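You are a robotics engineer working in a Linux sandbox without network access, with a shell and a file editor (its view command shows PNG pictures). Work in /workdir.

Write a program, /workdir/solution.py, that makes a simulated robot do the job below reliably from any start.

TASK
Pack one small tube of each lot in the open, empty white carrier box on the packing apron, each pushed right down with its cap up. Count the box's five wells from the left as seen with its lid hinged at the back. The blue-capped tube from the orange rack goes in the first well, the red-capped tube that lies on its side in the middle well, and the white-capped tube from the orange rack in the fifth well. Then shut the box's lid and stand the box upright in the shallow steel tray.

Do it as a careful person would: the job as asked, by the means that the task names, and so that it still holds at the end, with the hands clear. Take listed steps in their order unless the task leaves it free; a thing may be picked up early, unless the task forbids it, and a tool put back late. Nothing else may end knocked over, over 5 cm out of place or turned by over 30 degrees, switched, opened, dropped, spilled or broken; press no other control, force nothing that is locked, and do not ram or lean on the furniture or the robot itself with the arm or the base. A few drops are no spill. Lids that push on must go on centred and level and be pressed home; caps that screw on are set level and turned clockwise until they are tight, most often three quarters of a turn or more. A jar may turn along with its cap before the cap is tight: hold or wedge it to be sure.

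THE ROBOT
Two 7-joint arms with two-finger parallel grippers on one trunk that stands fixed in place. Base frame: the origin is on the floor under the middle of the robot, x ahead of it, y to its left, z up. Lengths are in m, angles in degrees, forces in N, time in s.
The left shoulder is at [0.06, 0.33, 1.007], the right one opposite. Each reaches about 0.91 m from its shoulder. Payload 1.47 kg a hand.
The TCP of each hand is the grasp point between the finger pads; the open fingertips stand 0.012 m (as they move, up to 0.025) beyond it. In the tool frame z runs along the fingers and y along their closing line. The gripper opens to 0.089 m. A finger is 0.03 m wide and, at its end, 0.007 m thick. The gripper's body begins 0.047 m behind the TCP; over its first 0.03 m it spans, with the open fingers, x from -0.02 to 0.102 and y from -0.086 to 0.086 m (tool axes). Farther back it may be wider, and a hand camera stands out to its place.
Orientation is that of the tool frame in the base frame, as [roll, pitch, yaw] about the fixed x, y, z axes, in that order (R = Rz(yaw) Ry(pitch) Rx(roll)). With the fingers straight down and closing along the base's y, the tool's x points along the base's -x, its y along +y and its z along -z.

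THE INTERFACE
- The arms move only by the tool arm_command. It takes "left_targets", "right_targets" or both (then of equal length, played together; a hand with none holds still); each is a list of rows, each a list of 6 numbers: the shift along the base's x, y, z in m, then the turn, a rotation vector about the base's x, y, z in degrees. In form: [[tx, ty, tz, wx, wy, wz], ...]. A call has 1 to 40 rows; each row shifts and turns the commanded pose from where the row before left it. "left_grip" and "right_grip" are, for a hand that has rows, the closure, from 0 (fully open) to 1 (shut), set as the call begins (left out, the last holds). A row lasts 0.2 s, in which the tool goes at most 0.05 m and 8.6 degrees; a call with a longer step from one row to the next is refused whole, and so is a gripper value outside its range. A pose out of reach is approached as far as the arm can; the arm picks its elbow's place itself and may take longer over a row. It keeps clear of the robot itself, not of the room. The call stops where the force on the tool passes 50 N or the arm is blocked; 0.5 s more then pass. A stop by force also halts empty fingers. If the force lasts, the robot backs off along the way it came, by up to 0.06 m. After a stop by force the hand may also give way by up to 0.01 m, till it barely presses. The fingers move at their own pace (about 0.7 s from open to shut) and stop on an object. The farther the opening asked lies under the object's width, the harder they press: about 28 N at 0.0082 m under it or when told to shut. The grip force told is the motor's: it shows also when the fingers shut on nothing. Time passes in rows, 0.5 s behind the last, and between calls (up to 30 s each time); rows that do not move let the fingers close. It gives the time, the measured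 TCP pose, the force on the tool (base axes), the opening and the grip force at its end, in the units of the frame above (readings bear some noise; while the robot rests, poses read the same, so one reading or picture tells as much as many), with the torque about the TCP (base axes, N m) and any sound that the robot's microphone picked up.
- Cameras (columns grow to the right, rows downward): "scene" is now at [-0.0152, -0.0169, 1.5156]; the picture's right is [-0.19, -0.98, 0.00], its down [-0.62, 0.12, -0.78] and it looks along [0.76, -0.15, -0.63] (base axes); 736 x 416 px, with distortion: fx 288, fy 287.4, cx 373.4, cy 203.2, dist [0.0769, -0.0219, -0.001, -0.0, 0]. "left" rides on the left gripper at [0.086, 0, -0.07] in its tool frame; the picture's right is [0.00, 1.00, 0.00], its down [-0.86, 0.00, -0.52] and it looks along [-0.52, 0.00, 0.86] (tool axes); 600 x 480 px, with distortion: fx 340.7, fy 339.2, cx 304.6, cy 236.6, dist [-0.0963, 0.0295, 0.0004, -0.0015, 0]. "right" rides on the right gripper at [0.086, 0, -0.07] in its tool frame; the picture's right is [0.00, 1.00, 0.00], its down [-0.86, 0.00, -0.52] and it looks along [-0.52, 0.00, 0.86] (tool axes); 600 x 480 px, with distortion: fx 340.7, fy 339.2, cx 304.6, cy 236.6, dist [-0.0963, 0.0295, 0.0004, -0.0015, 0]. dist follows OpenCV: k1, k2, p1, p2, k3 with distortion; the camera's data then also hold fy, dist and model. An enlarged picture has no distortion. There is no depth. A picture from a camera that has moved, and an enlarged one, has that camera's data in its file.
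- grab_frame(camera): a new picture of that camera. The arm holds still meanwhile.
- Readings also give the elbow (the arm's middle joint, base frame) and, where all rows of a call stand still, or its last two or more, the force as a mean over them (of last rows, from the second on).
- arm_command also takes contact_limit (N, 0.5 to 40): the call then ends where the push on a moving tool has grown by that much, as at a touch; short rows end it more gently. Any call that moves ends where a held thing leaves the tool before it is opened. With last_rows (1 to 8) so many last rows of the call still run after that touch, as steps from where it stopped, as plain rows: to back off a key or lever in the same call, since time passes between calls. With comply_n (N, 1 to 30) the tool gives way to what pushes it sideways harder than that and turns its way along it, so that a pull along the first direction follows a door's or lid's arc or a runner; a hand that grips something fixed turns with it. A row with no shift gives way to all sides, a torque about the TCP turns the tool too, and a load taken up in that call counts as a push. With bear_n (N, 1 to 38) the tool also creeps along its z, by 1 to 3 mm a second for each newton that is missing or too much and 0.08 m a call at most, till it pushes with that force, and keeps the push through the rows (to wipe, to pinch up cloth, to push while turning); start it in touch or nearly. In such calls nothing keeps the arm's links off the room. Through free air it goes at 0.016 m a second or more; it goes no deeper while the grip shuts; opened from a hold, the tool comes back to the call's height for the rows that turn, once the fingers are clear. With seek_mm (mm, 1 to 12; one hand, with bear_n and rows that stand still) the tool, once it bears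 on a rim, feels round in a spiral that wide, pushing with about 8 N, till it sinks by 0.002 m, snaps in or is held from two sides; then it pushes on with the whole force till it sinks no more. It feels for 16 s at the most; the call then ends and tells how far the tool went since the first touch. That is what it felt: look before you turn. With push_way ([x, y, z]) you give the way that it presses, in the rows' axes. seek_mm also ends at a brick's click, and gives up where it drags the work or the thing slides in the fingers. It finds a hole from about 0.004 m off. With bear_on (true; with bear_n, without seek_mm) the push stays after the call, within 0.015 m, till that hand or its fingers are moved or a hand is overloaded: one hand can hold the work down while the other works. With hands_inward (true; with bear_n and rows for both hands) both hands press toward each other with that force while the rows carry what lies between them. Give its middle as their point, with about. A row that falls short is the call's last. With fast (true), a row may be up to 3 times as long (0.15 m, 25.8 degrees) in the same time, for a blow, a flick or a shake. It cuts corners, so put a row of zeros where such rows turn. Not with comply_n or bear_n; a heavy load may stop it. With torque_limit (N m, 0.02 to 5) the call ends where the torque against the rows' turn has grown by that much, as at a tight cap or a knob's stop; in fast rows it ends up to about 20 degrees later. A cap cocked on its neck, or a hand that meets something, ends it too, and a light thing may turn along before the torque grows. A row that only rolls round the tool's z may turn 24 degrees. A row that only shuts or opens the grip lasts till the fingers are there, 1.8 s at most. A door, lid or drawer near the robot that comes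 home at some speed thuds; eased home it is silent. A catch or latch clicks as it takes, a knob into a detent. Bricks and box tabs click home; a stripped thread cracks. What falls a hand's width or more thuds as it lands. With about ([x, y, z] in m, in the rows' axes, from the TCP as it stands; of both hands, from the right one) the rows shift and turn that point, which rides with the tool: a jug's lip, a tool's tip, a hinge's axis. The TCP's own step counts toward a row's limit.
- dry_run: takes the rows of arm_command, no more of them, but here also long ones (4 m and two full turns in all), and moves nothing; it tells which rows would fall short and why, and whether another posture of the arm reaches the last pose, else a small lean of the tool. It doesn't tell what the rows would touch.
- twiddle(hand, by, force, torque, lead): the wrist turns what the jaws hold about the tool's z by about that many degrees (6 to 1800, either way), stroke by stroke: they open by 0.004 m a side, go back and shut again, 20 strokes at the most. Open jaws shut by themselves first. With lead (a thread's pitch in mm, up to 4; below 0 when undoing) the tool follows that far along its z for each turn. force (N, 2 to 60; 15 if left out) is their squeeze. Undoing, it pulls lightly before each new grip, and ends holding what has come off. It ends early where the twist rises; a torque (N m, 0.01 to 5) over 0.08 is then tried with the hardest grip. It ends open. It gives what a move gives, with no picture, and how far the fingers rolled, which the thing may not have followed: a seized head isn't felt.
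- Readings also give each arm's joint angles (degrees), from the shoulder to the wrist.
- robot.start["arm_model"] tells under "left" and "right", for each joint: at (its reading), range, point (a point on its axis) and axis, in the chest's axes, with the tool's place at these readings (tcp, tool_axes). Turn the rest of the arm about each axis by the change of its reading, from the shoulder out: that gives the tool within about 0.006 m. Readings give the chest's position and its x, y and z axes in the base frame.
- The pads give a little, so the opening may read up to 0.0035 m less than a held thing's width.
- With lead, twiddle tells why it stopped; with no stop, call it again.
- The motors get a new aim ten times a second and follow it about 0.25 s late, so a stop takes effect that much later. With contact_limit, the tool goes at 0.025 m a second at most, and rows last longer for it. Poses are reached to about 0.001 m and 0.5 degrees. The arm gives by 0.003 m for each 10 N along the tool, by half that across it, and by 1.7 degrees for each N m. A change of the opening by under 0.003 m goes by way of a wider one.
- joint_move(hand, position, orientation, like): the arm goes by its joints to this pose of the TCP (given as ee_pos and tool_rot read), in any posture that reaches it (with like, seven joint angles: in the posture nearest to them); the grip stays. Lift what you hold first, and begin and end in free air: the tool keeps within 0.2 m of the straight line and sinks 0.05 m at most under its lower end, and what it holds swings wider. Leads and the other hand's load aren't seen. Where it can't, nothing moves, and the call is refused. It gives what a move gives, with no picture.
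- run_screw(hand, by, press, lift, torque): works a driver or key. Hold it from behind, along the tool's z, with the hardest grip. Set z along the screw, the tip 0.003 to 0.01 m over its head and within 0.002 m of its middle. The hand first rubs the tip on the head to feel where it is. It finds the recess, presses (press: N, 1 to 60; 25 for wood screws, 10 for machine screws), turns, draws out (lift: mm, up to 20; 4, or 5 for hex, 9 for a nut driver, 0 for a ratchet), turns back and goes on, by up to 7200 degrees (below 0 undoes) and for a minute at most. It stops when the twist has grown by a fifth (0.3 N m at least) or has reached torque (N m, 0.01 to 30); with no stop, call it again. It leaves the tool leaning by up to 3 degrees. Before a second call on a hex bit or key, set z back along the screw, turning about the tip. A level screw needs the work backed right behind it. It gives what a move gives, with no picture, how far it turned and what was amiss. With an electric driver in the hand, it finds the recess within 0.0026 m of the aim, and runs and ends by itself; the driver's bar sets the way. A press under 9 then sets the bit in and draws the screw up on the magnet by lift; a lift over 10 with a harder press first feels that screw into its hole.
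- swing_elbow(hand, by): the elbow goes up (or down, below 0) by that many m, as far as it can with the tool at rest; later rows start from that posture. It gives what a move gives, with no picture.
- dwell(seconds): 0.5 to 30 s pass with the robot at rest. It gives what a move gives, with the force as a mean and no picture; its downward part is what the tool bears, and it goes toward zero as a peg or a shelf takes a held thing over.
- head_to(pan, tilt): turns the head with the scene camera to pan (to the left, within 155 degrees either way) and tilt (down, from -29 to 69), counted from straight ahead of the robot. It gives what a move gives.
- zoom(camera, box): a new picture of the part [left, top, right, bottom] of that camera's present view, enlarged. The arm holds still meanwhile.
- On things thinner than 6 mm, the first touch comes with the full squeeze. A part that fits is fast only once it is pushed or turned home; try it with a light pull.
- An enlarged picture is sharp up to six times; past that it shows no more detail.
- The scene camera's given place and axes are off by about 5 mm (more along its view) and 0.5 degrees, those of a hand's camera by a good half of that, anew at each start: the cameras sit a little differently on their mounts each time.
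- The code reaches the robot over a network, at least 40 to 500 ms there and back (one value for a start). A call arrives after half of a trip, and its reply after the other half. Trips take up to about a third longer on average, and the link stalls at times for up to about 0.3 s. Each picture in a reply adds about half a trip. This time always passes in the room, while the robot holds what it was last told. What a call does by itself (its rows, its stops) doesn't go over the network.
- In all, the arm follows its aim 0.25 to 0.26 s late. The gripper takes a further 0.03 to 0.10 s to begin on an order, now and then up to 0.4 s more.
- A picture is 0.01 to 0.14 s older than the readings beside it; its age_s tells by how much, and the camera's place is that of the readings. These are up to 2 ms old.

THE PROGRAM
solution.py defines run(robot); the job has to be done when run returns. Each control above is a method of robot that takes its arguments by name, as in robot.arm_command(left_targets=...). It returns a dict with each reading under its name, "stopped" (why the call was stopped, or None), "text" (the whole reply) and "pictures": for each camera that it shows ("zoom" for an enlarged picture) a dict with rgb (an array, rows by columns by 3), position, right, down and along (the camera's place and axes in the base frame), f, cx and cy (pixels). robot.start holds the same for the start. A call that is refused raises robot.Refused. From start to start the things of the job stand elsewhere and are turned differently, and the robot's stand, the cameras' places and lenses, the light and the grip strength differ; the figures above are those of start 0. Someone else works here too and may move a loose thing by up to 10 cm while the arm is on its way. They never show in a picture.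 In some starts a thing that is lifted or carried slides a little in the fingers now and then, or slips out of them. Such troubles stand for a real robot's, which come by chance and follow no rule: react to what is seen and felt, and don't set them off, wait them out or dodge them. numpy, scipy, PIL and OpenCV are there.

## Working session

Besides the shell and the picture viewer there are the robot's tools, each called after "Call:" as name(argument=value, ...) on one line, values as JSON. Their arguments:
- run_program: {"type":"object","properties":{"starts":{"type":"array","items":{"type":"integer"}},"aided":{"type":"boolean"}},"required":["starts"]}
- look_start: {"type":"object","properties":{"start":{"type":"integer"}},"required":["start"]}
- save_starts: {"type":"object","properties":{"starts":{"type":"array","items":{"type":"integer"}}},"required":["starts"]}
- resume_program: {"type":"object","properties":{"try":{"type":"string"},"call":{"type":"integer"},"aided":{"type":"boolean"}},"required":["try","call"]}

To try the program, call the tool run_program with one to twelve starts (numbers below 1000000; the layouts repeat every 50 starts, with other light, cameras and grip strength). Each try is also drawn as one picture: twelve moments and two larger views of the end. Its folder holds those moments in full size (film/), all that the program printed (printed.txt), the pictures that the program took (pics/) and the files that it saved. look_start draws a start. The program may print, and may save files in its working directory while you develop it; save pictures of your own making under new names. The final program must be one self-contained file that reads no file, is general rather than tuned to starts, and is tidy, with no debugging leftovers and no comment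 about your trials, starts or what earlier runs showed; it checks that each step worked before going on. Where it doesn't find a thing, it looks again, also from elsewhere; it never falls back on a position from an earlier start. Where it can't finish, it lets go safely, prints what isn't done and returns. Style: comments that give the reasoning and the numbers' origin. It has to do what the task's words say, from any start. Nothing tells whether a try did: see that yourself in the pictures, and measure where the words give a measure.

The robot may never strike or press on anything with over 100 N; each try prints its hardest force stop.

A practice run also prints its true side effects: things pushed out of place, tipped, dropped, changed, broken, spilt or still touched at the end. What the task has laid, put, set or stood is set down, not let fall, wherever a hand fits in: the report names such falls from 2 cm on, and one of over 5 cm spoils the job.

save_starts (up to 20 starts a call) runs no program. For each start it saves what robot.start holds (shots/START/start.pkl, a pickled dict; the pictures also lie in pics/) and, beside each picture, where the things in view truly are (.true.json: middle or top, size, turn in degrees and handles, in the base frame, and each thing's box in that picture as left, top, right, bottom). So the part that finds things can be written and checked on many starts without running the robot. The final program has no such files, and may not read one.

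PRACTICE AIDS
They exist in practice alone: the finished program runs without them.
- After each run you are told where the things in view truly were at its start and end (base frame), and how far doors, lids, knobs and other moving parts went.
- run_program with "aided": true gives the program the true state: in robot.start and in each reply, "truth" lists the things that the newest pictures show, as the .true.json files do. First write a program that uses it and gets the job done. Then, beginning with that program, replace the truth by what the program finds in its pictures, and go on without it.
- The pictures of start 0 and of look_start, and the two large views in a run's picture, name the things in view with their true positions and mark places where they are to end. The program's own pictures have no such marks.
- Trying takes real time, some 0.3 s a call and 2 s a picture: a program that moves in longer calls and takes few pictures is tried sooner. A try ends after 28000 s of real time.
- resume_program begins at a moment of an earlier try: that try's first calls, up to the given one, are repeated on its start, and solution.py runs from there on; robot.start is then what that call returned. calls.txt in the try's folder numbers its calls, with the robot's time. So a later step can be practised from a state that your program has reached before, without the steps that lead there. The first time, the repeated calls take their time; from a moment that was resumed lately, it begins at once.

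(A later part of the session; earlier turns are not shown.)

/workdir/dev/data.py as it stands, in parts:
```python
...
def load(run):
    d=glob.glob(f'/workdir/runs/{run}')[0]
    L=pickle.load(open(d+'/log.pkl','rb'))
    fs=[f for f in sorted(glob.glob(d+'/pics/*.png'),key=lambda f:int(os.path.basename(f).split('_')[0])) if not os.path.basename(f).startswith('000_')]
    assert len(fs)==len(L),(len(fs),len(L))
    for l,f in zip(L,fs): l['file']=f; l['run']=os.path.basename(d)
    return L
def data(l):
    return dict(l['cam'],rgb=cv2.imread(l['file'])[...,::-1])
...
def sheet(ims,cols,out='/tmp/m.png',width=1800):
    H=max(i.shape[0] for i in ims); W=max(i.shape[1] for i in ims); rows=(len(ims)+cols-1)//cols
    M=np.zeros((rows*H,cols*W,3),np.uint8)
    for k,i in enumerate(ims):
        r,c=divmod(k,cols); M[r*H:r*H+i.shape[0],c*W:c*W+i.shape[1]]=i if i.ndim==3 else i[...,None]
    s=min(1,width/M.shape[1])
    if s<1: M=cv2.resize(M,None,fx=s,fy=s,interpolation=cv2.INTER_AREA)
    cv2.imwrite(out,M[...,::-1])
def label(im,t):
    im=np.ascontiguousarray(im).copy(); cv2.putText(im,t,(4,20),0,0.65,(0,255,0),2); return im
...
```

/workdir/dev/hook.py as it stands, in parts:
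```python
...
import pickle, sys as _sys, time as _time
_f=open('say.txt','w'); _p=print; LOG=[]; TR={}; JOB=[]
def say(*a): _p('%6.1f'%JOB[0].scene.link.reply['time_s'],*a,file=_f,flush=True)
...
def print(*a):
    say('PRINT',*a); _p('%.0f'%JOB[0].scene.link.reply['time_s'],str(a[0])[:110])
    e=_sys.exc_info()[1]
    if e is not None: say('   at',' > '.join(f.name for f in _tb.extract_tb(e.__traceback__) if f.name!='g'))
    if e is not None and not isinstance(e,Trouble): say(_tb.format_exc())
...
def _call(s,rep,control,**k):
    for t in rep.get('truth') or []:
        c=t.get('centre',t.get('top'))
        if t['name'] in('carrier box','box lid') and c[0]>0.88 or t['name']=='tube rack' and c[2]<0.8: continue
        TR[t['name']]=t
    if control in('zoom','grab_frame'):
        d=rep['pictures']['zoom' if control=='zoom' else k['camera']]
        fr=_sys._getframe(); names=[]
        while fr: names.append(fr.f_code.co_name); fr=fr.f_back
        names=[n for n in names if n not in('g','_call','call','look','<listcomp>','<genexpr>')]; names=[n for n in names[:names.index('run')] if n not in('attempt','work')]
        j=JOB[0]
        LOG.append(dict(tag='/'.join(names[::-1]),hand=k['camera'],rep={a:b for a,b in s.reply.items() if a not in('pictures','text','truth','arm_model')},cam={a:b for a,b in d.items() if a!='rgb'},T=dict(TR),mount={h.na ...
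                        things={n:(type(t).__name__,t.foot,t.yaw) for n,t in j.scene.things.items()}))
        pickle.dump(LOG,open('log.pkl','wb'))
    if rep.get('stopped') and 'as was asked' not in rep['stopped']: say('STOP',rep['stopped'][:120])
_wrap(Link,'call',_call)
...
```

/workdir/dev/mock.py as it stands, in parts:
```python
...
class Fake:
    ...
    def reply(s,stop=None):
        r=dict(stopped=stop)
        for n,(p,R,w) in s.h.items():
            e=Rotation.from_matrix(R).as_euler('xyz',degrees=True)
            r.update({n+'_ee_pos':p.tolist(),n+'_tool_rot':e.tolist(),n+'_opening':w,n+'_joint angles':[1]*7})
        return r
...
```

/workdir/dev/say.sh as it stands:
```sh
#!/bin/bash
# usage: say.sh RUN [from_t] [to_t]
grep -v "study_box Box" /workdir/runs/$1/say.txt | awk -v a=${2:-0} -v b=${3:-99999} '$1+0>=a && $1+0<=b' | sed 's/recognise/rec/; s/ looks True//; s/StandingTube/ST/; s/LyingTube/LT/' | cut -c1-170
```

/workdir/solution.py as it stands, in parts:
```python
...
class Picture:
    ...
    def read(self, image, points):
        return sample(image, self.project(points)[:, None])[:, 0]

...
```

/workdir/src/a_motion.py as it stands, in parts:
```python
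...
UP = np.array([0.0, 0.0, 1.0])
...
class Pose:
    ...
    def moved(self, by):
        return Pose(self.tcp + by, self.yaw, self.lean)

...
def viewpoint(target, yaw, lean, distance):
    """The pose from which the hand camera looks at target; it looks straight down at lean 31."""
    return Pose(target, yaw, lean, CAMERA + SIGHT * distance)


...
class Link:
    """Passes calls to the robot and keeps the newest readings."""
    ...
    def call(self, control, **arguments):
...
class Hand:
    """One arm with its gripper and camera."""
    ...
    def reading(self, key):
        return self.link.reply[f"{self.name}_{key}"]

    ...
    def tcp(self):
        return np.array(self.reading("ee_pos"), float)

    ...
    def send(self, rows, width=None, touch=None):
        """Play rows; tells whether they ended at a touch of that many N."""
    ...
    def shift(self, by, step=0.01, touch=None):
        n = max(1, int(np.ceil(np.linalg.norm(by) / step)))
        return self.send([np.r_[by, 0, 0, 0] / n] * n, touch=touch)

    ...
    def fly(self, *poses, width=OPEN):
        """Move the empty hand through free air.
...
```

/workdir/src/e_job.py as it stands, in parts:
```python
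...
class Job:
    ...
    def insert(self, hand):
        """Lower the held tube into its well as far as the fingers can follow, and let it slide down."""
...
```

```bash
cd /workdir && dev/say.sh 017_start4 0 152; echo ------; dev/say.sh 017_start7 40 230; echo -----; grep -n -A1 "PRINT\|UNWIND\|STOP" runs/017_start1/say.txt | cut -c1-200
```

```text
  10.4 edge 0.5107954545454545
  10.4    #2 survey/rec Rack rack [0.816, -0.158, 0.818] -90 share 0.73 n1 err [-3.76  1.68] -0.4 tilt 0 z 0.831
  10.4    #3 survey/rec Rack rack [0.819, -0.161, 0.821] -90 share 0.88 n1 err [-1.47 -1.13] -0.4 tilt 0 z 0.831
  10.4    #4 survey/rec Tray tray [0.567, -0.18, 0.814] -82 share 1.00 n1 err [0.34 2.45] -0.7 tilt 0 z 0.828
  10.4    #5 survey/rec Box box [0.717, 0.075, 0.819] 17 share 0.91 n1 err [-1.42  1.07] -0.2 tilt 0 z 0.845
  10.4    #7 survey/rec ST blue [0.806, -0.187, 0.824] 0 share 1.00 n1 err [-0.73 -0.78] 90.0 tilt 0 z 0.846
  10.4    #8 survey/rec LT red [0.702, 0.003, 0.814] -97 share 0.96 n1 err [-0.56 -0.02] -97.2 tilt 88 z 0.826
  10.4    #10 survey/rec ST white [0.811, -0.186, 0.818] 0 share 0.93 looks False n1 err [  3.92 -77.84] 90.0 tilt 0 z 0.846
  10.4    #11 survey/rec ST white [0.807, -0.109, 0.823] 0 share 0.93 n1 err [ 0.49 -0.69] 90.0 tilt 0 z 0.846
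  50.8 studied left table 0.8201 [ 0.44 -2.7  -1.65] [-0.15  0.16  0.09] err [ 0.21 -0.16] -0.1 tilt 0 z 0.845
  50.8 MOVE box
  65.4    #17 stage/move/confirm/rec Box box [0.718, 0.073, 0.82] 16 share 0.44 n1 err [-0.41 -0.59] -0.8 tilt 0 z 0.845
  65.4 PRINT Trouble: the box is not seen where it should be
  65.4    at attempt > work > stage > move > confirm
  65.4 CLEAR_UP
  80.9    #20 survey/rec Rack rack [0.819, -0.161, 0.82] 90 share 0.80 n1 err [-1.1  -0.97] 179.5 tilt 0 z 0.831
  80.9    #21 survey/rec Tray tray [0.567, -0.18, 0.815] -82 share 0.96 n1 err [0.34 2.32] -0.6 tilt 0 z 0.828
  80.9    #22 survey/rec Box box [0.719, 0.073, 0.82] 17 share 0.87 n1 err [ 0.53 -0.68] -0.2 tilt 0 z 0.845
  80.9    #24 survey/rec ST blue [0.807, -0.187, 0.824] 0 share 1.00 n1 err [-0.41 -0.96] 90.0 tilt 0 z 0.846
  80.9    #25 survey/rec LT red [0.702, 0.002, 0.82] -97 share 0.90 n1 err [-0.61 -0.58] -97.2 tilt 88 z 0.826
  80.9    #27 survey/rec ST white [0.812, -0.186, 0.817] 0 share 0.91 looks False n1 err [  4.95 -77.79] 90.0 tilt 0 z 0.846
  80.9    #28 survey/rec ST white [0.808, -0.109, 0.822] 0 share 0.95 looks False n1 err [ 0.96 -0.51] 90.0 tilt 0 z 0.846
  80.9    #29 survey/rec ST white [0.813, -0.155, 0.819] 0 share 0.20 looks False n1 err [  6.04 -46.52] 90.0 tilt 0 z 0.846
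  80.9    #30 survey/rec ST white [0.807, -0.133, 0.826] 0 share 0.20 looks False n1 err [  0.24 -24.52] 90.0 tilt 0 z 0.846
  80.9    #31 survey/rec LT white [0.834, -0.134, 0.842] -38 share 0.40 n1 err [ 27.4 -26.2] 51.7 tilt 0 z 0.846
  80.9    #32 survey/rec LT white [0.759, 0.085, 0.82] 16 share 0.38 n1 err [-48.45 193.  ] 106.0 tilt 0 z 0.846
  80.9    #33 survey/rec LT white [0.816, -0.12, 0.842] -30 share 0.29 looks False n1 err [  9.01 -12.36] 59.7 tilt 0 z 0.846
  80.9    #34 survey/rec LT white [0.806, -0.138, 0.842] -126 share 0.36 n1 err [ -1.42 -29.84] -36.5 tilt 0 z 0.846
  80.9    #35 survey/rec LT white [0.798, -0.153, 0.834] 91 share 0.21 looks False n1 err [ -9.07 -44.56] -179.1 tilt 0 z 0.846
  80.9    #36 survey/rec ST white [0.793, -0.097, 0.842] 0 share 0.66 n1 err [-14.18  11.  ] 90.0 tilt 0 z 0.846
  80.9    #37 survey/rec ST white [0.805, -0.188, 0.826] 0 share 0.77 looks False n1 err [ -2.46 -79.51] 90.0 tilt 0 z 0.846
  80.9    #38 survey/rec ST white [0.805, -0.11, 0.826] 0 share 0.93 n1 err [-1.89 -1.96] 90.0 tilt 0 z 0.846
 137.4 studied left table 0.8201 [ 0.75 -2.87 -1.18] [-0.19  0.11  0.02] err [ 0.21 -0.32] -0.0 tilt 0 z 0.845
 137.4 MOVE box
 149.6    #44 stage/move/confirm/rec Box box [0.719, 0.074, 0.82] 16 share 0.49 n1 err [0.57 0.42] -0.6 tilt 0 z 0.845
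 149.6 PRINT Trouble: the box is not seen where it should be
 149.6    at attempt > work > stage > move > confirm
 149.6 CLEAR_UP
------
  50.0 studied left table 0.8202 [ 2.36 -0.89  4.44] [-0.21  0.07  0.  ] err [ 0.27 -0.14] 0.2 tilt 0 z 0.845
  50.0 MOVE box
  63.0    #17 stage/move/confirm/rec Box box [0.728, 0.118, 0.82] 18 share 0.46 n1 err [-0.6  -0.32] -0.1 tilt 0 z 0.845
  63.0 PRINT Trouble: the box is not seen where it should be
  63.0    at attempt > work > stage > move > confirm
  63.0 CLEAR_UP
  77.4    #20 survey/rec Rack rack [0.819, -0.108, 0.821] 90 share 0.84 n1 err [-0.78  2.27] -179.7 tilt 0 z 0.831
  77.4    #21 survey/rec Tray tray [0.736, -0.265, 0.814] -21 share 1.00 n1 err [4.23 2.18] -179.8 tilt 0 z 0.828
  77.4    #22 survey/rec Box box [0.73, 0.118, 0.82] 18 share 0.88 n1 err [1.18 0.25] 0.1 tilt 0 z 0.845
  77.4    #24 survey/rec ST blue [0.806, -0.134, 0.825] 0 share 1.00 n1 err [-0.54  2.16] 90.0 tilt 0 z 0.846
  77.4    #25 survey/rec LT red [0.705, 0.061, 0.814] -97 share 0.79 n1 err [2.25 8.25] -96.7 tilt 88 z 0.826
  77.4    #27 survey/rec ST white [0.814, -0.131, 0.815] 0 share 0.91 looks False n1 err [  6.94 -72.62] 90.0 tilt 0 z 0.846
  77.4    #28 survey/rec ST white [0.808, -0.055, 0.823] 0 share 0.84 n1 err [0.93 2.92] 90.0 tilt 0 z 0.846
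 115.4 studied left table 0.8202 [ 3.05 -0.18  4.33] [-0.02 -0.16  0.04] err [ 0.17 -0.06] 0.1 tilt 0 z 0.845
 115.4 MOVE box
 126.8    #34 stage/move/confirm/rec Box box [0.729, 0.118, 0.82] 18 share 0.65 n1 err [ 0.15 -0.32] 0.1 tilt 0 z 0.845
 133.2    took left box opening 0.0796 yaw 108 lean -12 twist 126
 140.6    SET_DOWN left [0.579, 0.04, 0.867] yaw 0 lean -12 twist 29 [26.6, 38.2, 0.8, 76.7, 5.2, 75.8, 25.3]
 142.2    touch left set_down z 0.8670 [0.8, 0.0, 1.4]
 145.5    #35 stage/move/confirm/rec Box box [0.597, 0.029, 0.82] -90 share 0.50 n1 err [ 15.91 -10.13] 0.1 tilt 0 z 0.845
 145.5 PRINT Trouble: the box is not seen where it should be
 145.5    at attempt > work > stage > move > confirm
 145.5 CLEAR_UP
 159.8    #38 survey/rec Rack rack [0.819, -0.108, 0.821] -90 share 0.66 n1 err [-0.94  2.28] -0.0 tilt 0 z 0.831
 159.8    #39 survey/rec Rack rack [0.822, -0.109, 0.82] -90 share 0.70 n1 err [1.91 1.36] 0.3 tilt 0 z 0.831
 159.8    #40 survey/rec Rack rack [0.815, -0.129, 0.826] -90 share 0.48 n1 err [ -4.58 -19.25] 0.0 tilt 0 z 0.831
 159.8    #41 survey/rec Rack rack [0.822, -0.145, 0.82] -90 share 0.23 n1 err [  2.16 -35.36] 0.2 tilt 0 z 0.831
 159.8    #42 survey/rec Rack rack [0.808, -0.108, 0.82] -90 share 0.55 n1 err [-12.08   2.5 ] -0.0 tilt 0 z 0.831
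 159.8    #43 survey/rec Tray tray [0.736, -0.265, 0.814] -21 share 1.00 n1 err [4.3  2.26] -179.8 tilt 0 z 0.828
 159.8    #44 survey/rec Box box [0.582, 0.039, 0.82] -90 share 0.99 n1 err [1.2  0.33] -0.1 tilt 0 z 0.845
 159.8    #46 survey/rec ST blue [0.807, -0.134, 0.825] 0 share 1.00 n1 err [-0.46  2.21] 90.0 tilt 0 z 0.846
 159.8    #47 survey/rec LT red [0.705, 0.062, 0.814] -97 share 0.79 n1 err [2.46 8.56] -96.7 tilt 88 z 0.826
 159.8    #49 survey/rec ST white [0.814, -0.13, 0.815] 0 share 0.91 looks False n1 err [  7.1  -72.37] 90.0 tilt 0 z 0.846
 159.8    #50 survey/rec ST white [0.808, -0.054, 0.822] 0 share 0.84 n1 err [1.41 3.51] 90.0 tilt 0 z 0.846
 186.2    #53 survey/rec Rack rack [0.807, -0.112, 0.817] -90 share 0.50 n1 err [-12.74  -2.3 ] 0.0 tilt 0 z 0.831
 186.2    #54 survey/rec Rack rack [0.807, -0.108, 0.82] 90 share 0.57 n1 err [-13.36   1.61] -179.8 tilt 0 z 0.831
 186.2    #55 survey/rec Rack rack [0.8, -0.115, 0.826] -90 share 0.46 n1 err [-20.26  -5.32] 0.0 tilt 0 z 0.831
 186.2    #56 survey/rec Rack rack [0.8, -0.108, 0.82] 90 share 0.27 n1 err [-19.7   1.6] 180.0 tilt 0 z 0.831
 186.2    #57 survey/rec Rack rack [0.839, -0.087, 0.826] 0 share 0.36 n1 err [18.69 23.11] 90.1 tilt 0 z 0.831
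 200.3    #60 survey/rec Rack rack [0.819, -0.108, 0.821] 90 share 0.66 n1 err [-0.65  2.38] 180.0 tilt 0 z 0.831
 200.3    #61 survey/rec Rack rack [0.823, -0.109, 0.82] 90 share 0.84 n1 err [2.62 1.46] -179.7 tilt 0 z 0.831
 226.8 studied left table 0.8202 [ 2.63 -1.62  4.36] [-0.44 -0.02  0.06] err [0.06 0.34] -0.0 tilt 0 z 0.845
 226.8 MOVE box
-----
24:  74.3 PRINT Trouble: the left hand did not get where it was sent
25-  74.3    at attempt > work > stage > move > carry > go
--
52: 164.3 PRINT Trouble: the left hand did not get where it was sent
53- 164.3    at attempt > work > stage > move > carry > go
--
56: 168.1 PRINT Trouble: the left hand did not get where it was sent
57- 168.1    at attempt > put_down > carry > go
--
118: 422.2 PRINT Trouble: the left hand did not get where it was sent
119- 422.2    at attempt > work > press > go
--
157: 577.1 PRINT Done: the three tubes are packed, and the shut box stands in the tray.
```

```bash
cd /workdir && dev/say.sh 017_start19 170 365
```

```text
 175.9 PICK red
 180.4    #30 pick/confirm/rec LT red [0.603, -0.047, 0.82] -96 share 0.96 n1 err [0.25 0.2 ] -95.6 tilt 88 z 0.826
 184.4    #31 pick/confirm/rec LT red [0.603, -0.047, 0.82] -96 share 0.92 n1 err [0.03 0.09] -95.6 tilt 88 z 0.826
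 192.2    touch left take z 0.8455 [-0.2, -1.1, 0.0]
 194.2    took left red opening 0.0123 yaw -96 lean 60 twist -63
 194.2 INSERT left
 200.2 STOP stopped in row 17 (left hand): the held thing left the tool; the commanded pose is now the measured one
 200.2 PRINT Trouble: the left hand lost what it held
 200.2    at attempt > work > insert > carry > go > send
 200.2 CLEAR_UP
 215.2    #34 survey/rec Rack rack [0.718, -0.21, 0.82] 90 share 1.00 n1 err [-1.66  0.44] -179.5 tilt 0 z 0.831
 215.2    #35 survey/rec Tray tray [0.5, -0.358, 0.82] 27 share 0.85 n1 err [ 0.62 -0.1 ] 0.1 tilt 0 z 0.828
 215.2    #36 survey/rec Box box [0.578, -0.211, 0.82] -90 share 1.00 n1 err [-0.85 -0.39] 0.4 tilt 0 z 0.845
 215.2    #37 survey/rec LT red [0.593, -0.091, 0.82] -134 share 0.79 n1 err [-2.16 -0.34] -96.2 tilt 88 z 0.826
 215.2    #39 survey/rec ST white [0.706, -0.158, 0.823] 0 share 1.00 n1 err [-1.4   0.47] 90.0 tilt 0 z 0.846
 249.9 studied right table 0.8196 [-1.21 -0.08 -0.32] [-0.31 -0.15 -0.  ] err [ 0.02 -0.05] 0.2 tilt 0 z 0.845
 260.7 PICK red
 260.7 LAY_READY red
 260.7 MOVE red
 266.2    #45 pick/lay_ready/move/confirm/rec LT red [0.595, -0.092, 0.82] -132 share 0.79 n1 err [ 0.28 -1.14] -94.0 tilt 88 z 0.826
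 274.6    touch right take z 0.8447 [-0.7, -0.1, 0.3]
 276.5 PRINT Trouble: the right fingers stopped at 0.0001 m, not 0.011 m
 276.5    at attempt > work > pick > lay_ready > move > take > grip
 276.5 CLEAR_UP
 291.9    #48 survey/rec Rack rack [0.719, -0.21, 0.82] 90 share 0.98 n1 err [-1.13  0.07] -179.6 tilt 0 z 0.831
 291.9    #49 survey/rec Tray tray [0.5, -0.358, 0.82] 27 share 0.83 n1 err [ 0.77 -0.25] 0.0 tilt 0 z 0.828
 291.9    #50 survey/rec Box box [0.578, -0.212, 0.82] -90 share 1.00 n1 err [-0.6  -0.59] 0.3 tilt 0 z 0.845
 291.9    #52 survey/rec ST white [0.706, -0.158, 0.823] 0 share 1.00 n1 err [-0.9   0.16] 90.0 tilt 0 z 0.846
 308.8    #55 survey/rec LT red [0.709, -0.068, 0.82] 98 share 0.83 n1 err [-1.49  1.48] 89.3 tilt 88 z 0.826
 336.0 studied right table 0.8196 [-1.28  0.81 -0.29] [-0.02 -0.12 -0.04] err [0.07 0.01] 0.2 tilt 0 z 0.845
 348.3 PICK red
 348.3 LAY_READY red
 348.3 MOVE red
 354.1    #61 pick/lay_ready/move/confirm/rec LT red [0.711, -0.069, 0.82] 98 share 0.64 n1 err [0.91 0.12] 88.9 tilt 88 z 0.826
 357.9    touch right take z 0.8686 [-0.4, 0.1, 1.0]
 362.5    touch right take z 0.8674 [-1.6, 0.2, 1.8]
 362.5 PRINT Trouble: the right hand met something on its way to a grasp
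 362.5    at attempt > work > pick > lay_ready > move > take
 362.5 CLEAR_UP
```

```bash
cd /workdir && cat dev/data.py && ls runs/017_start4/pics | head -30 && python3 - <<'E'
import sys; sys.path.insert(0,'dev')
from data import *
help(load)
E
```

```text
import pickle,glob,cv2,numpy as np,os,sys
sys.path.insert(0,'/workdir')
def load(run):
    d=glob.glob(f'/workdir/runs/{run}')[0]
    L=pickle.load(open(d+'/log.pkl','rb'))
    fs=[f for f in sorted(glob.glob(d+'/pics/*.png'),key=lambda f:int(os.path.basename(f).split('_')[0])) if not os.path.basename(f).startswith('000_')]
    assert len(fs)==len(L),(len(fs),len(L))
    for l,f in zip(L,fs): l['file']=f; l['run']=os.path.basename(d)
    return L
def data(l):
    return dict(l['cam'],rgb=cv2.imread(l['file'])[...,::-1])
def runs(pat): return sorted(os.path.basename(d) for d in glob.glob('/workdir/runs/'+pat) if os.path.exists(d+'/log.pkl'))
def sheet(ims,cols,out='/tmp/m.png',width=1800):
    H=max(i.shape[0] for i in ims); W=max(i.shape[1] for i in ims); rows=(len(ims)+cols-1)//cols
    M=np.zeros((rows*H,cols*W,3),np.uint8)
    for k,i in enumerate(ims):
        r,c=divmod(k,cols); M[r*H:r*H+i.shape[0],c*W:c*W+i.shape[1]]=i if i.ndim==3 else i[...,None]
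    s=min(1,width/M.shape[1])
    if s<1: M=cv2.resize(M,None,fx=s,fy=s,interpolation=cv2.INTER_AREA)
    cv2.imwrite(out,M[...,::-1])
def label(im,t):
    im=np.ascontiguousarray(im).copy(); cv2.putText(im,t,(4,20),0,0.65,(0,255,0),2); return im
if __name__=='__main__':
    import re
    ims=[label(data(l)['rgb'],l['run'][:3]+'/'+l['run'][9:]+' '+l['tag']+' '+os.path.basename(l['file'])[:3]) for r in runs(sys.argv[1]) for l in load(r) if re.fullmatch(sys.argv[2],l['tag'])]
    a=int(sys.argv[4]) if len(sys.argv)>4 else 0; n=int(sys.argv[5]) if len(sys.argv)>5 else 16
    print(len(ims)); sheet(ims[a:a+n],int(sys.argv[3]))
000_left.json
000_left.png
000_right.json
000_right.png
000_scene.json
000_scene.png
008_left.json
008_left.png
009_right.json
009_right.png
010_zoom.json
010_zoom.png
012_zoom.json
012_zoom.png
013_zoom.json
013_zoom.png
014_zoom.json
014_zoom.png
015_zoom.json
015_zoom.png
017_zoom.json
017_zoom.png
018_zoom.json
018_zoom.png
020_zoom.json
020_zoom.png
021_zoom.json
021_zoom.png
022_zoom.json
022_zoom.png
Help on function load in module data:

load(run)
```

```bash
cd /workdir && python3 - <<'E'
import sys; sys.path.insert(0,'dev')
from data import *
ims=[]
for r,ks in (('017_start4',[17,44]),('017_start7',[17,34,35]),('017_start19',[37,45,55,61])):
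    L=load(r)
    for k in ks: ims.append(label(data(L[k])['rgb'],f"{r[4:]} #{k} {L[k]['rep'][L[k]['hand']+'_tool_rot']}"))
sheet(ims,3,width=1500)
E
cat dev/lab.py
```

```text
import sys,time; sys.path.insert(0,'/workdir/dev')
from data import *
import os
for _f in sorted(glob.glob('/workdir/src/[a-c]_*.py')): exec(compile(open(_f).read(),_f,'exec'))
np.set_printoptions(precision=2,suppress=True,linewidth=200)
class FL:
    reply=None
MOUNTS=pickle.load(open('/workdir/p/mounts.pkl','rb')) if os.path.exists('/workdir/p/mounts.pkl') else {}
_B={}
def bias(r,n):
    if (r,n) not in _B:
        d=[]
        for l in load(r):
            if l['hand']==n:
                k=FL(); k.reply=dict(l['rep'],pictures=dict(left=0,right=0)); d.append(l['cam']['position']-Hand(k,n).place(CAMERA))
        _B[r,n]=np.median(d,0)
    return _B[r,n]
_S={}
def steel(r,n):
    if (r,n) not in _S: _S[r,n]=np.log(np.median(data([l for l in load(r) if l['hand']==n][0])['rgb'][100:300,100:500].reshape(-1,3),0)+12)
    return _S[r,n]
def hands(l,cal=True):
    k=FL(); k.reply=dict(l['rep'],pictures=dict(left=0,right=0)); H={n:Hand(k,n) for n in('left','right')}
    for n in H: H[n].offsets=[bias(l['run'],n)]; H[n].steel=steel(l['run'],n)
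    if cal:
        for n in H: H[n].mount=MOUNTS.get((l['run'],n),np.zeros(6)).copy()
    return H
def pic(l,cal=True):
    H=hands(l,cal); return Picture(data(l),H[l['hand']],H.values())
def tpose(l,name):
    t=l['T'][name]; return np.r_[t['centre'][:2],0.82,t['yaw']]
NAMES={'blue':'small tube','red':'red-capped old-lot tube','white':'racked small tube'}
def show(p,*sets,mask=True):
    im=np.ascontiguousarray(p.lens['rgb']).copy()
    if mask: im[p.clear==0]=(im[p.clear==0]*0.7+[0,0,70]).astype(np.uint8)
    for pts,col in zip(sets,[(0,255,0),(255,0,255),(0,255,255),(255,255,0)]):
        for z in (p.project(pts) if pts.dtype.kind!='c' else pts).ravel():
            if abs(z)<5000: cv2.circle(im,(int(z.real*16),int(z.imag*16)),20,col,-1,cv2.LINE_AA,4)
    return im
def pick(pat,tag):
    import re
    return [l for r in runs(pat) for l in load(r) if re.fullmatch(tag,l['tag'])]
def world(edges,pose):
    P,T=placed(edges,pose); return np.column_stack([P,T,edges[:,6]])
```

View /tmp/m.png

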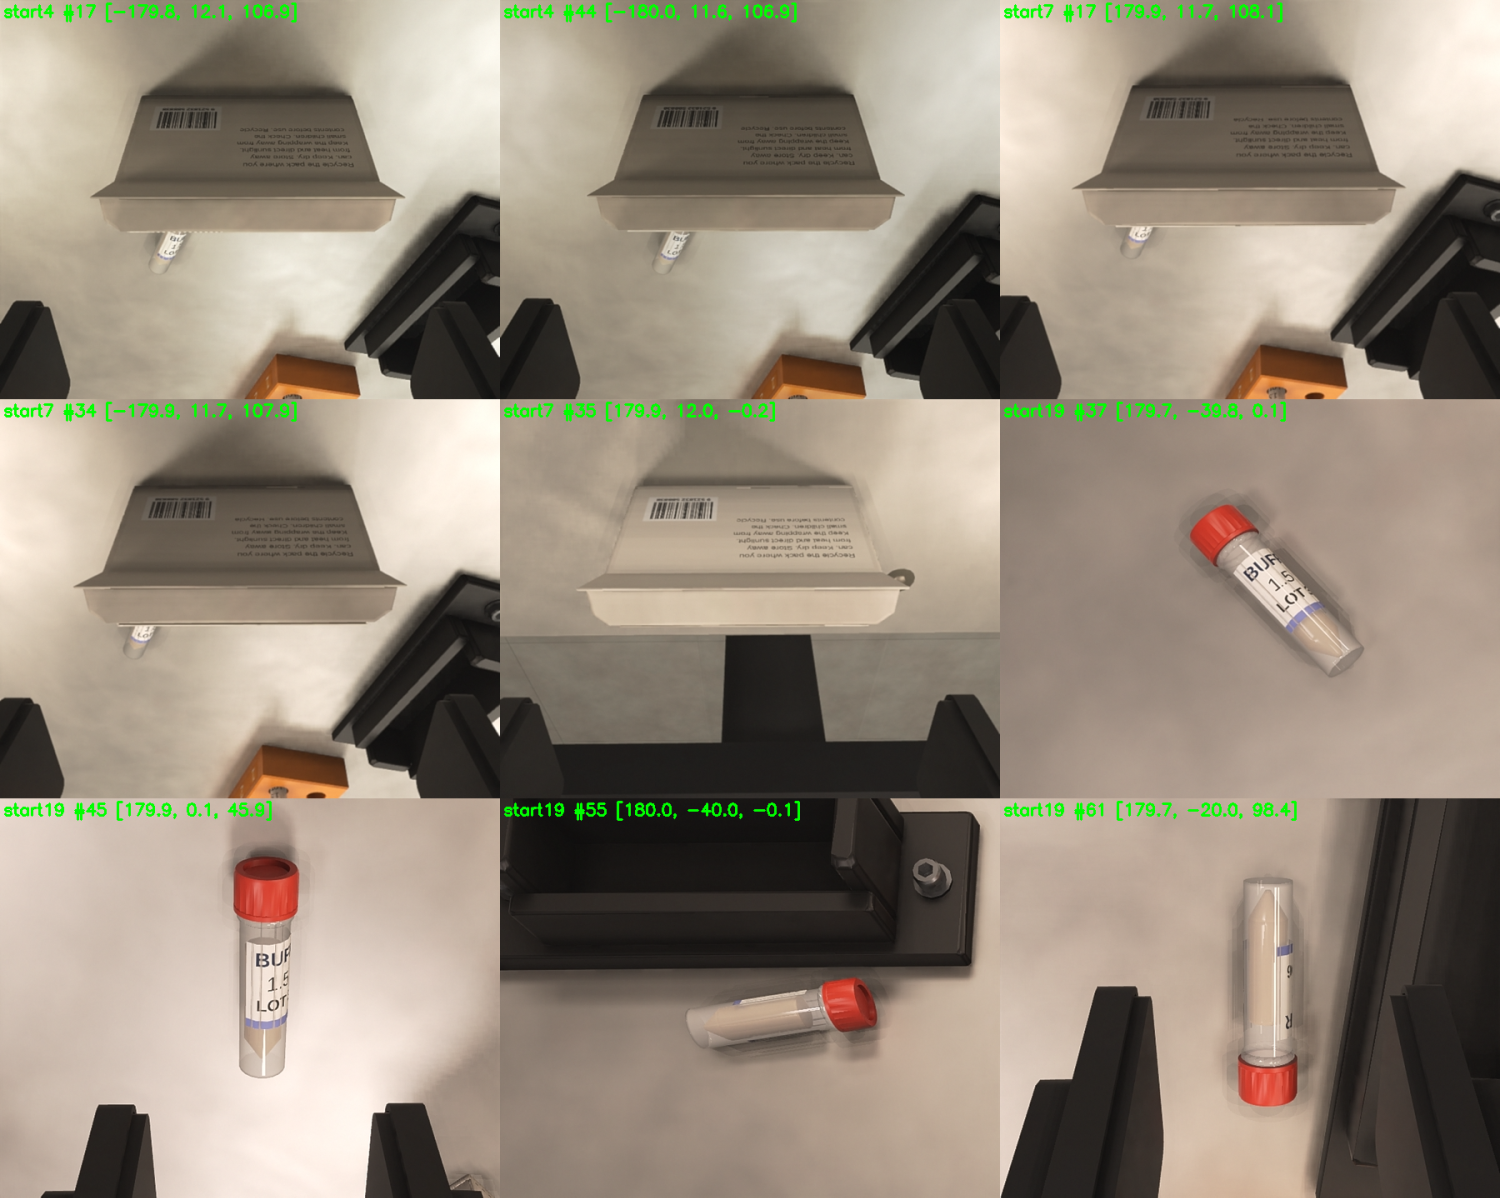

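```bash
cd /workdir && head -c 600 runs/017_start19/calls.txt; echo; awk '$0 ~ / 2(6[6-9]|7[0-9])\./' runs/017_start19/calls.txt | cut -c1-330; echo; dev/say.sh 017_start1 45 76; grep -E " (6[0-9]|7[0-9])\.[0-9]" runs/017_start1/calls.txt | cut -c1-200 | head -20
```

```text
1 0.9 s arm_command
2 5.4 s joint_move
3 6.2 s arm_command
4 9.3 s joint_move
5 10.4 s dwell
6 10.5 s grab_frame
7 10.8 s grab_frame
8 15.1 s zoom
9 17.3 s zoom
10 19.8 s zoom
11 20.9 s zoom
12 21.2 s zoom
13 24.4 s zoom
14 26.2 s zoom
15 26.5 s zoom
16 28.5 s joint_move
17 29.9 s arm_command
18 31.1 s dwell
19 31.2 s zoom
20 34.1 s arm_command
21 35.2 s dwell
22 35.5 s zoom
23 37.8 s arm_command
24 38.9 s dwell
25 39.0 s zoom
26 41.8 s arm_command
27 42.9 s dwell
28 43.0 s zoom
29 45.1 s arm_command
30 46.2 s dwell
31 46.4 s zoom
32 58.8 s arm_command
33 59.9 s dwell
34 60.1 s zoom
35 62.7 s 
160 266.2 s dwell
161 266.3 s zoom
162 270.1 s arm_command
163 270.9 s arm_command
164 271.7 s arm_command
165 272.9 s arm_command
166 274.6 s arm_command
167 275.5 s arm_command
168 276.5 s arm_command
169 277.3 s arm_command
170 278.3 s arm_command
171 279.9 s arm_command

  55.9    #16 stage/move/confirm/rec Box box [0.675, 0.098, 0.821] -1 share 0.94 n1 err [-0.11  0.7 ] 0.2 tilt 0 z 0.845
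  64.0    took left box opening 0.0217 yaw -1 lean 55 twist 21
  74.3 PRINT Trouble: the left hand did not get where it was sent
  74.3    at attempt > work > stage > move > carry > go
  74.3 CLEAR_UP
  75.1 PUT_DOWN left
38 60.0 s arm_command
39 60.8 s arm_command
40 62.3 s arm_command
41 64.0 s arm_command
42 64.7 s arm_command
43 74.3 s arm_command
44 75.1 s arm_command
45 77.2 s arm_command
```

```bash
cd /workdir && python3 - <<'E'
s=open('dev/hook.py').read()
s=s.replace("    if rep.get('stopped') and","    CALLS.append(dict(n=len(CALLS)+1,control=control,k=k,rep={a:b for a,b in rep.items() if a not in('pictures','truth','arm_model')},T=dict(TR))); pickle.dump(CALLS[-1],_cf); _cf.flush()\n    if rep.get('stopped') and")
s=s.replace("_f=open('say.txt','w');","_f=open('say.txt','w'); _cf=open('calls.pkl','wb'); CALLS=[];")
open('dev/hook.py','w').write(s)
E
cat > dev/ex10.py <<'E'

def run(robot):
    import pickle
    robot.start['pictures']=dict(left=0,right=0)
    link=Link(robot); L,R=Hand(link,'left'),Hand(link,'right')
    def st(t): print(t,np.round(R.tcp,4),R.reading('tool_rot'),R.opening,R.reading('contact_force'),R.reading('grip_force'))
    st('start')
    link.call('dwell',seconds=0.5); st('dwell')
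    L.fly(viewpoint(R.tcp-UP*0.018,-134,72,0.2).moved(UP*0.03),viewpoint(R.tcp-UP*0.018,-134,72,0.2))
    def pics():
        link.call('dwell',seconds=0.5)
        r=link.call('zoom',camera='left',box=[225,180,375,300])
        r=link.call('zoom',camera='right',box=[200,260,400,420])
        for t in r.get('truth',[]):
            if t['name'].startswith('red'): print(t)
    pics()
    for w in (0.02,0.012,0.006,0.0):
        R.send([np.zeros(6)],w); st(w); pics()
E
cat src/a_motion.py dev/ex10.py > solution.py
```

```text
(no output)
```

Call:
resume_program(try="017_start19", call=167, aided=true)

```text
start 19: the program crashed; ended at 277 s after 2 calls; force stops 0; side effects: none; picture: runs/018_start19/film.png
truly, at the start (base frame, m): small tube middle [0.707, -0.236, 0.846], turned -90.0 degrees; first well of the carrier box in dial pocket 4 top [0.623, 0.126, 0.822], turned -115.0 degrees; racked small tube middle [0.707, -0.158, 0.846], turned -90.0 degrees; last well of the carrier box in dial pocket 4 top [0.598, 0.072, 0.822], turned -115.0 degrees; red-capped old-lot tube middle [0.603, -0.047, 0.826], turned 0.0 degrees; middle well of the carrier box in dial pocket 4 top [0.61, 0.099, 0.822], turned -115.0 degrees; box lid middle [0.625, 0.092, 0.883], turned to 120.0 degrees (shut 0.0, open 115.0); carrier box middle [0.61, 0.099, 0.845], turned -115.0 degrees; steel tray middle [0.499, -0.358, 0.828], turned 27.0 degrees; print button middle [0.713, -0.615, 0.9], slid to -0.0 (shut 0.0, open 0.004)
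truly, at the end (base frame, m): small tube middle [0.578, -0.181, 0.845], turned -92.0 degrees; first well of the carrier box in dial pocket 4 top [0.579, -0.181, 0.822], turned -90.0 degrees; last well of the carrier box in dial pocket 4 top [0.579, -0.241, 0.822], turned -90.0 degrees; red-capped old-lot tube middle [0.678, -0.047, 0.826], turned -70.0 degrees; middle well of the carrier box in dial pocket 4 top [0.579, -0.211, 0.822], turned -90.0 degrees; box lid middle [0.596, -0.211, 0.883], turned to 120.1 degrees (shut 0.0, open 115.0); carrier box middle [0.579, -0.211, 0.845], turned -90.0 degrees; steel tray middle [0.499, -0.358, 0.828], turned 27.0 degrees; tube rack middle [0.72, -0.21, 0.831], turned -90.0 degrees; top drawer middle [0.542, 0.09, 0.655], slid to 0.0 (shut 0.0, open 0.34); check button middle [0.746, 0.348, 0.895], slid to -0.0 (shut 0.0, open 0.004); index button middle [0.746, 0.413, 0.895], slid to -0.0 (shut 0.0, open 0.004); reset button middle [0.746, 0.477, 0.895], slid to -0.0 (shut 0.0, open 0.004); box lid middle [0.913, -0.05, 0.871], turned to -0.0 degrees (shut 0.0, open 115.0); carrier box middle [0.915, -0.05, 0.845], turned -95.0 degrees; emergency stop button middle [0.75, 0.541, 0.916], slid to 0.0 (shut 0.0, open 0.007)
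truly, parts that move: box lid turns from 0 (shut) to 115 (open) degrees: 120 at the start, 120 to 120.1 on the way, 120.1 at the end; print button slides from 0 (shut) to 4 (open) mm: -0 at the start, -0 to -0 on the way, -0 at the end; index button slides from 0 (shut) to 4 (open) mm: -0 at the start, -0 to -0 on the way, -0 at the end; top drawer slides from 0 (shut) to 340 (open) mm: 0 at the start, 0 to 0 on the way, 0 at the end; check scale tare button slides from 0 (shut) to 2 (open) mm: -0 at the start, -0 to -0 on the way, -0 at the end; printer lid turns from 0 (shut) to 105 (open) degrees: -0 at the start, -0 to -0 on the way, -0 at the end; feeder switch turns from 0 (shut) to 90 (open) degrees: 0 at the start, 0 to 0 on the way, 0 at the end; reset button slides from 0 (shut) to 4 (open) mm: -0 at the start, -0 to -0 on the way, -0 at the end
start [ 0.5941 -0.0922  0.8459] [-179.9, 0.0, 48.0] 0.0325 [0.3, 0.0, -1.1] 0.1
dwell [ 0.5941 -0.0923  0.8458] [-179.9, 0.0, 48.0] 0.0325 [-0.4, -0.3, 0.2] 0.0
Traceback (most recent call last):
  File "solution.py", line 400, in run
    L.fly(viewpoint(R.tcp-UP*0.018,-134,72,0.2).moved(UP*0.03),viewpoint(R.tcp-UP*0.018,-134,72,0.2))
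    ~~~~~^^^^^^^^^^^^^^^^^^^^^^^^^^^^^^^^^^^^^^^^^^^^^^^^^^^^^^^^^^^^^^^^^^^^^^^^^^^^^^^^^^^^^^^^^^^^
  File "solution.py", line 328, in fly
    self.go(*poses, width=width)
    ~~~~~~~^^^^^^^^^^^^^^^^^^^^^
  File "solution.py", line 294, in go
    touched = self.send(rows, width, touch)
  File "solution.py", line 247, in send
    stop = self.link.call("arm_command", **call)["stopped"] or ""
           ~~~~~~~~~~~~~~^^^^^^^^^^^^^^^^^^^^^^^
  File "solution.py", line 170, in call
    raise Trouble(f"{control} was refused: {refusal}") from None
<run_path>.Trouble: arm_command was refused: row 18 steps farther than a row can; nothing moved
```

```bash
cd /workdir && cat > dev/ex10.py <<'E'

def run(robot):
    robot.start['pictures']=dict(left=0,right=0)
    link=Link(robot); L,R=Hand(link,'left'),Hand(link,'right')
    def pics(t):
        r=link.call('grab_frame',camera='right')
        print(t,link.reply['time_s'],np.round(R.tcp,4),R.reading('tool_rot'),R.opening,R.reading('contact_force'),[(t['centre'],t['yaw']) for t in r.get('truth',[]) if t['name'].startswith('red')])
    pics('start')
    print(R.shift(UP*(0.8496-R.tcp[2]),0.005,touch=4)); pics('down')
    print(R.shift(-UP*0.008,0.001,touch=2)); pics('touch')
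    R.shift(UP*0.0012); pics('up')
    R.send([np.zeros(6)],0); pics('shut')
E
cat src/a_motion.py dev/ex10.py > solution.py
```

```text
(no output)
```

Call:
resume_program(try="017_start19", call=164, aided=true)

```text
start 19: the program ran to its end; ended at 277 s after 9 calls; force stops 0; side effects: none; picture: runs/019_start19/film.png
truly, at the start (base frame, m): small tube middle [0.707, -0.236, 0.846], turned -90.0 degrees; first well of the carrier box in dial pocket 4 top [0.623, 0.126, 0.822], turned -115.0 degrees; racked small tube middle [0.707, -0.158, 0.846], turned -90.0 degrees; last well of the carrier box in dial pocket 4 top [0.598, 0.072, 0.822], turned -115.0 degrees; red-capped old-lot tube middle [0.603, -0.047, 0.826], turned 0.0 degrees; middle well of the carrier box in dial pocket 4 top [0.61, 0.099, 0.822], turned -115.0 degrees; box lid middle [0.625, 0.092, 0.883], turned to 120.0 degrees (shut 0.0, open 115.0); carrier box middle [0.61, 0.099, 0.845], turned -115.0 degrees; steel tray middle [0.499, -0.358, 0.828], turned 27.0 degrees; print button middle [0.713, -0.615, 0.9], slid to -0.0 (shut 0.0, open 0.004)
truly, at the end (base frame, m): small tube middle [0.578, -0.181, 0.845], turned -92.0 degrees; first well of the carrier box in dial pocket 4 top [0.579, -0.181, 0.822], turned -90.0 degrees; last well of the carrier box in dial pocket 4 top [0.579, -0.241, 0.822], turned -90.0 degrees; red-capped old-lot tube middle [0.678, -0.047, 0.826], turned -70.0 degrees; middle well of the carrier box in dial pocket 4 top [0.579, -0.211, 0.822], turned -90.0 degrees; box lid middle [0.596, -0.211, 0.883], turned to 120.1 degrees (shut 0.0, open 115.0); carrier box middle [0.579, -0.211, 0.845], turned -90.0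 degrees; steel tray middle [0.499, -0.358, 0.828], turned 27.0 degrees; tube rack middle [0.72, -0.21, 0.831], turned -90.0 degrees; top drawer middle [0.542, 0.09, 0.655], slid to 0.0 (shut 0.0, open 0.34); check button middle [0.746, 0.348, 0.895], slid to -0.0 (shut 0.0, open 0.004); index button middle [0.746, 0.413, 0.895], slid to -0.0 (shut 0.0, open 0.004); reset button middle [0.746, 0.477, 0.895], slid to -0.0 (shut 0.0, open 0.004); box lid middle [0.913, -0.05, 0.871], turned to -0.0 degrees (shut 0.0, open 115.0); carrier box middle [0.915, -0.05, 0.845], turned -95.0 degrees; emergency stop button middle [0.75, 0.541, 0.916], slid to 0.0 (shut 0.0, open 0.007)
truly, parts that move: box lid turns from 0 (shut) to 115 (open) degrees: 120 at the start, 120 to 120.1 on the way, 120.1 at the end; print button slides from 0 (shut) to 4 (open) mm: -0 at the start, -0 to -0 on the way, -0 at the end; index button slides from 0 (shut) to 4 (open) mm: -0 at the start, -0 to -0 on the way, -0 at the end; top drawer slides from 0 (shut) to 340 (open) mm: 0 at the start, 0 to 0 on the way, 0 at the end; check scale tare button slides from 0 (shut) to 2 (open) mm: -0 at the start, -0 to -0 on the way, -0 at the end; printer lid turns from 0 (shut) to 105 (open) degrees: -0 at the start, -0 to -0 on the way, -0 at the end; feeder switch turns from 0 (shut) to 90 (open) degrees: 0 at the start, 0 to 0 on the way, 0 at the end; reset button slides from 0 (shut) to 4 (open) mm: -0 at the start, -0 to -0 on the way, -0 at the end
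start 271.5 [ 0.5946 -0.0938  0.8613] [-179.9, 0.0, 48.0] 0.0325 [0.3, 0.0, -1.1] [([0.678, -0.047, 0.826], -70.0)]
False
down 272.9 [ 0.595  -0.0936  0.8493] [-179.9, 0.0, 48.0] 0.0325 [-0.2, 0.1, 1.0] [([0.678, -0.047, 0.826], -70.0)]
True
touch 274.9 [ 0.5938 -0.0936  0.8448] [-179.9, 0.1, 48.0] 0.0325 [0.1, 0.2, -0.3] [([0.678, -0.047, 0.826], -70.0)]
up 276.0 [ 0.5944 -0.0929  0.845 ] [-179.9, 0.1, 48.0] 0.0325 [-0.5, -0.1, -0.1] [([0.678, -0.047, 0.826], -70.0)]
shut 277.2 [ 0.5946 -0.0931  0.8453] [-179.9, 0.0, 48.0] 0.0002 [0.0, -0.3, 0.1] [([0.678, -0.047, 0.826], -70.0)]
```

```bash
cd /workdir && python3 - <<'E'
import sys; sys.path.insert(0,'dev')
from data import *
for r in ('017_start19',):
    L=load(r); last=None
    for k,l in enumerate(L):
        t=l['T'].get('red-capped old-lot tube')
        if t and (t['centre'],t['yaw'])!=last: print(k,l['tag'],l['rep']['time_s'],t['centre'],t['yaw']); last=(t['centre'],t['yaw'])
E
ls runs/017_start19/film
```

```text
0 survey 10.4 [0.603, -0.047, 0.826] 0.0
32 survey 215.2 [0.595, -0.091, 0.826] -38.0
46 survey 291.9 [0.71, -0.069, 0.826] 9.0
00_0s.png
01_25s.png
02_72s.png
03_96s.png
04_133s.png
05_190s.png
06_238s.png
07_346s.png
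08_434s.png
09_539s.png
10_740s.png
11_791s.png
```

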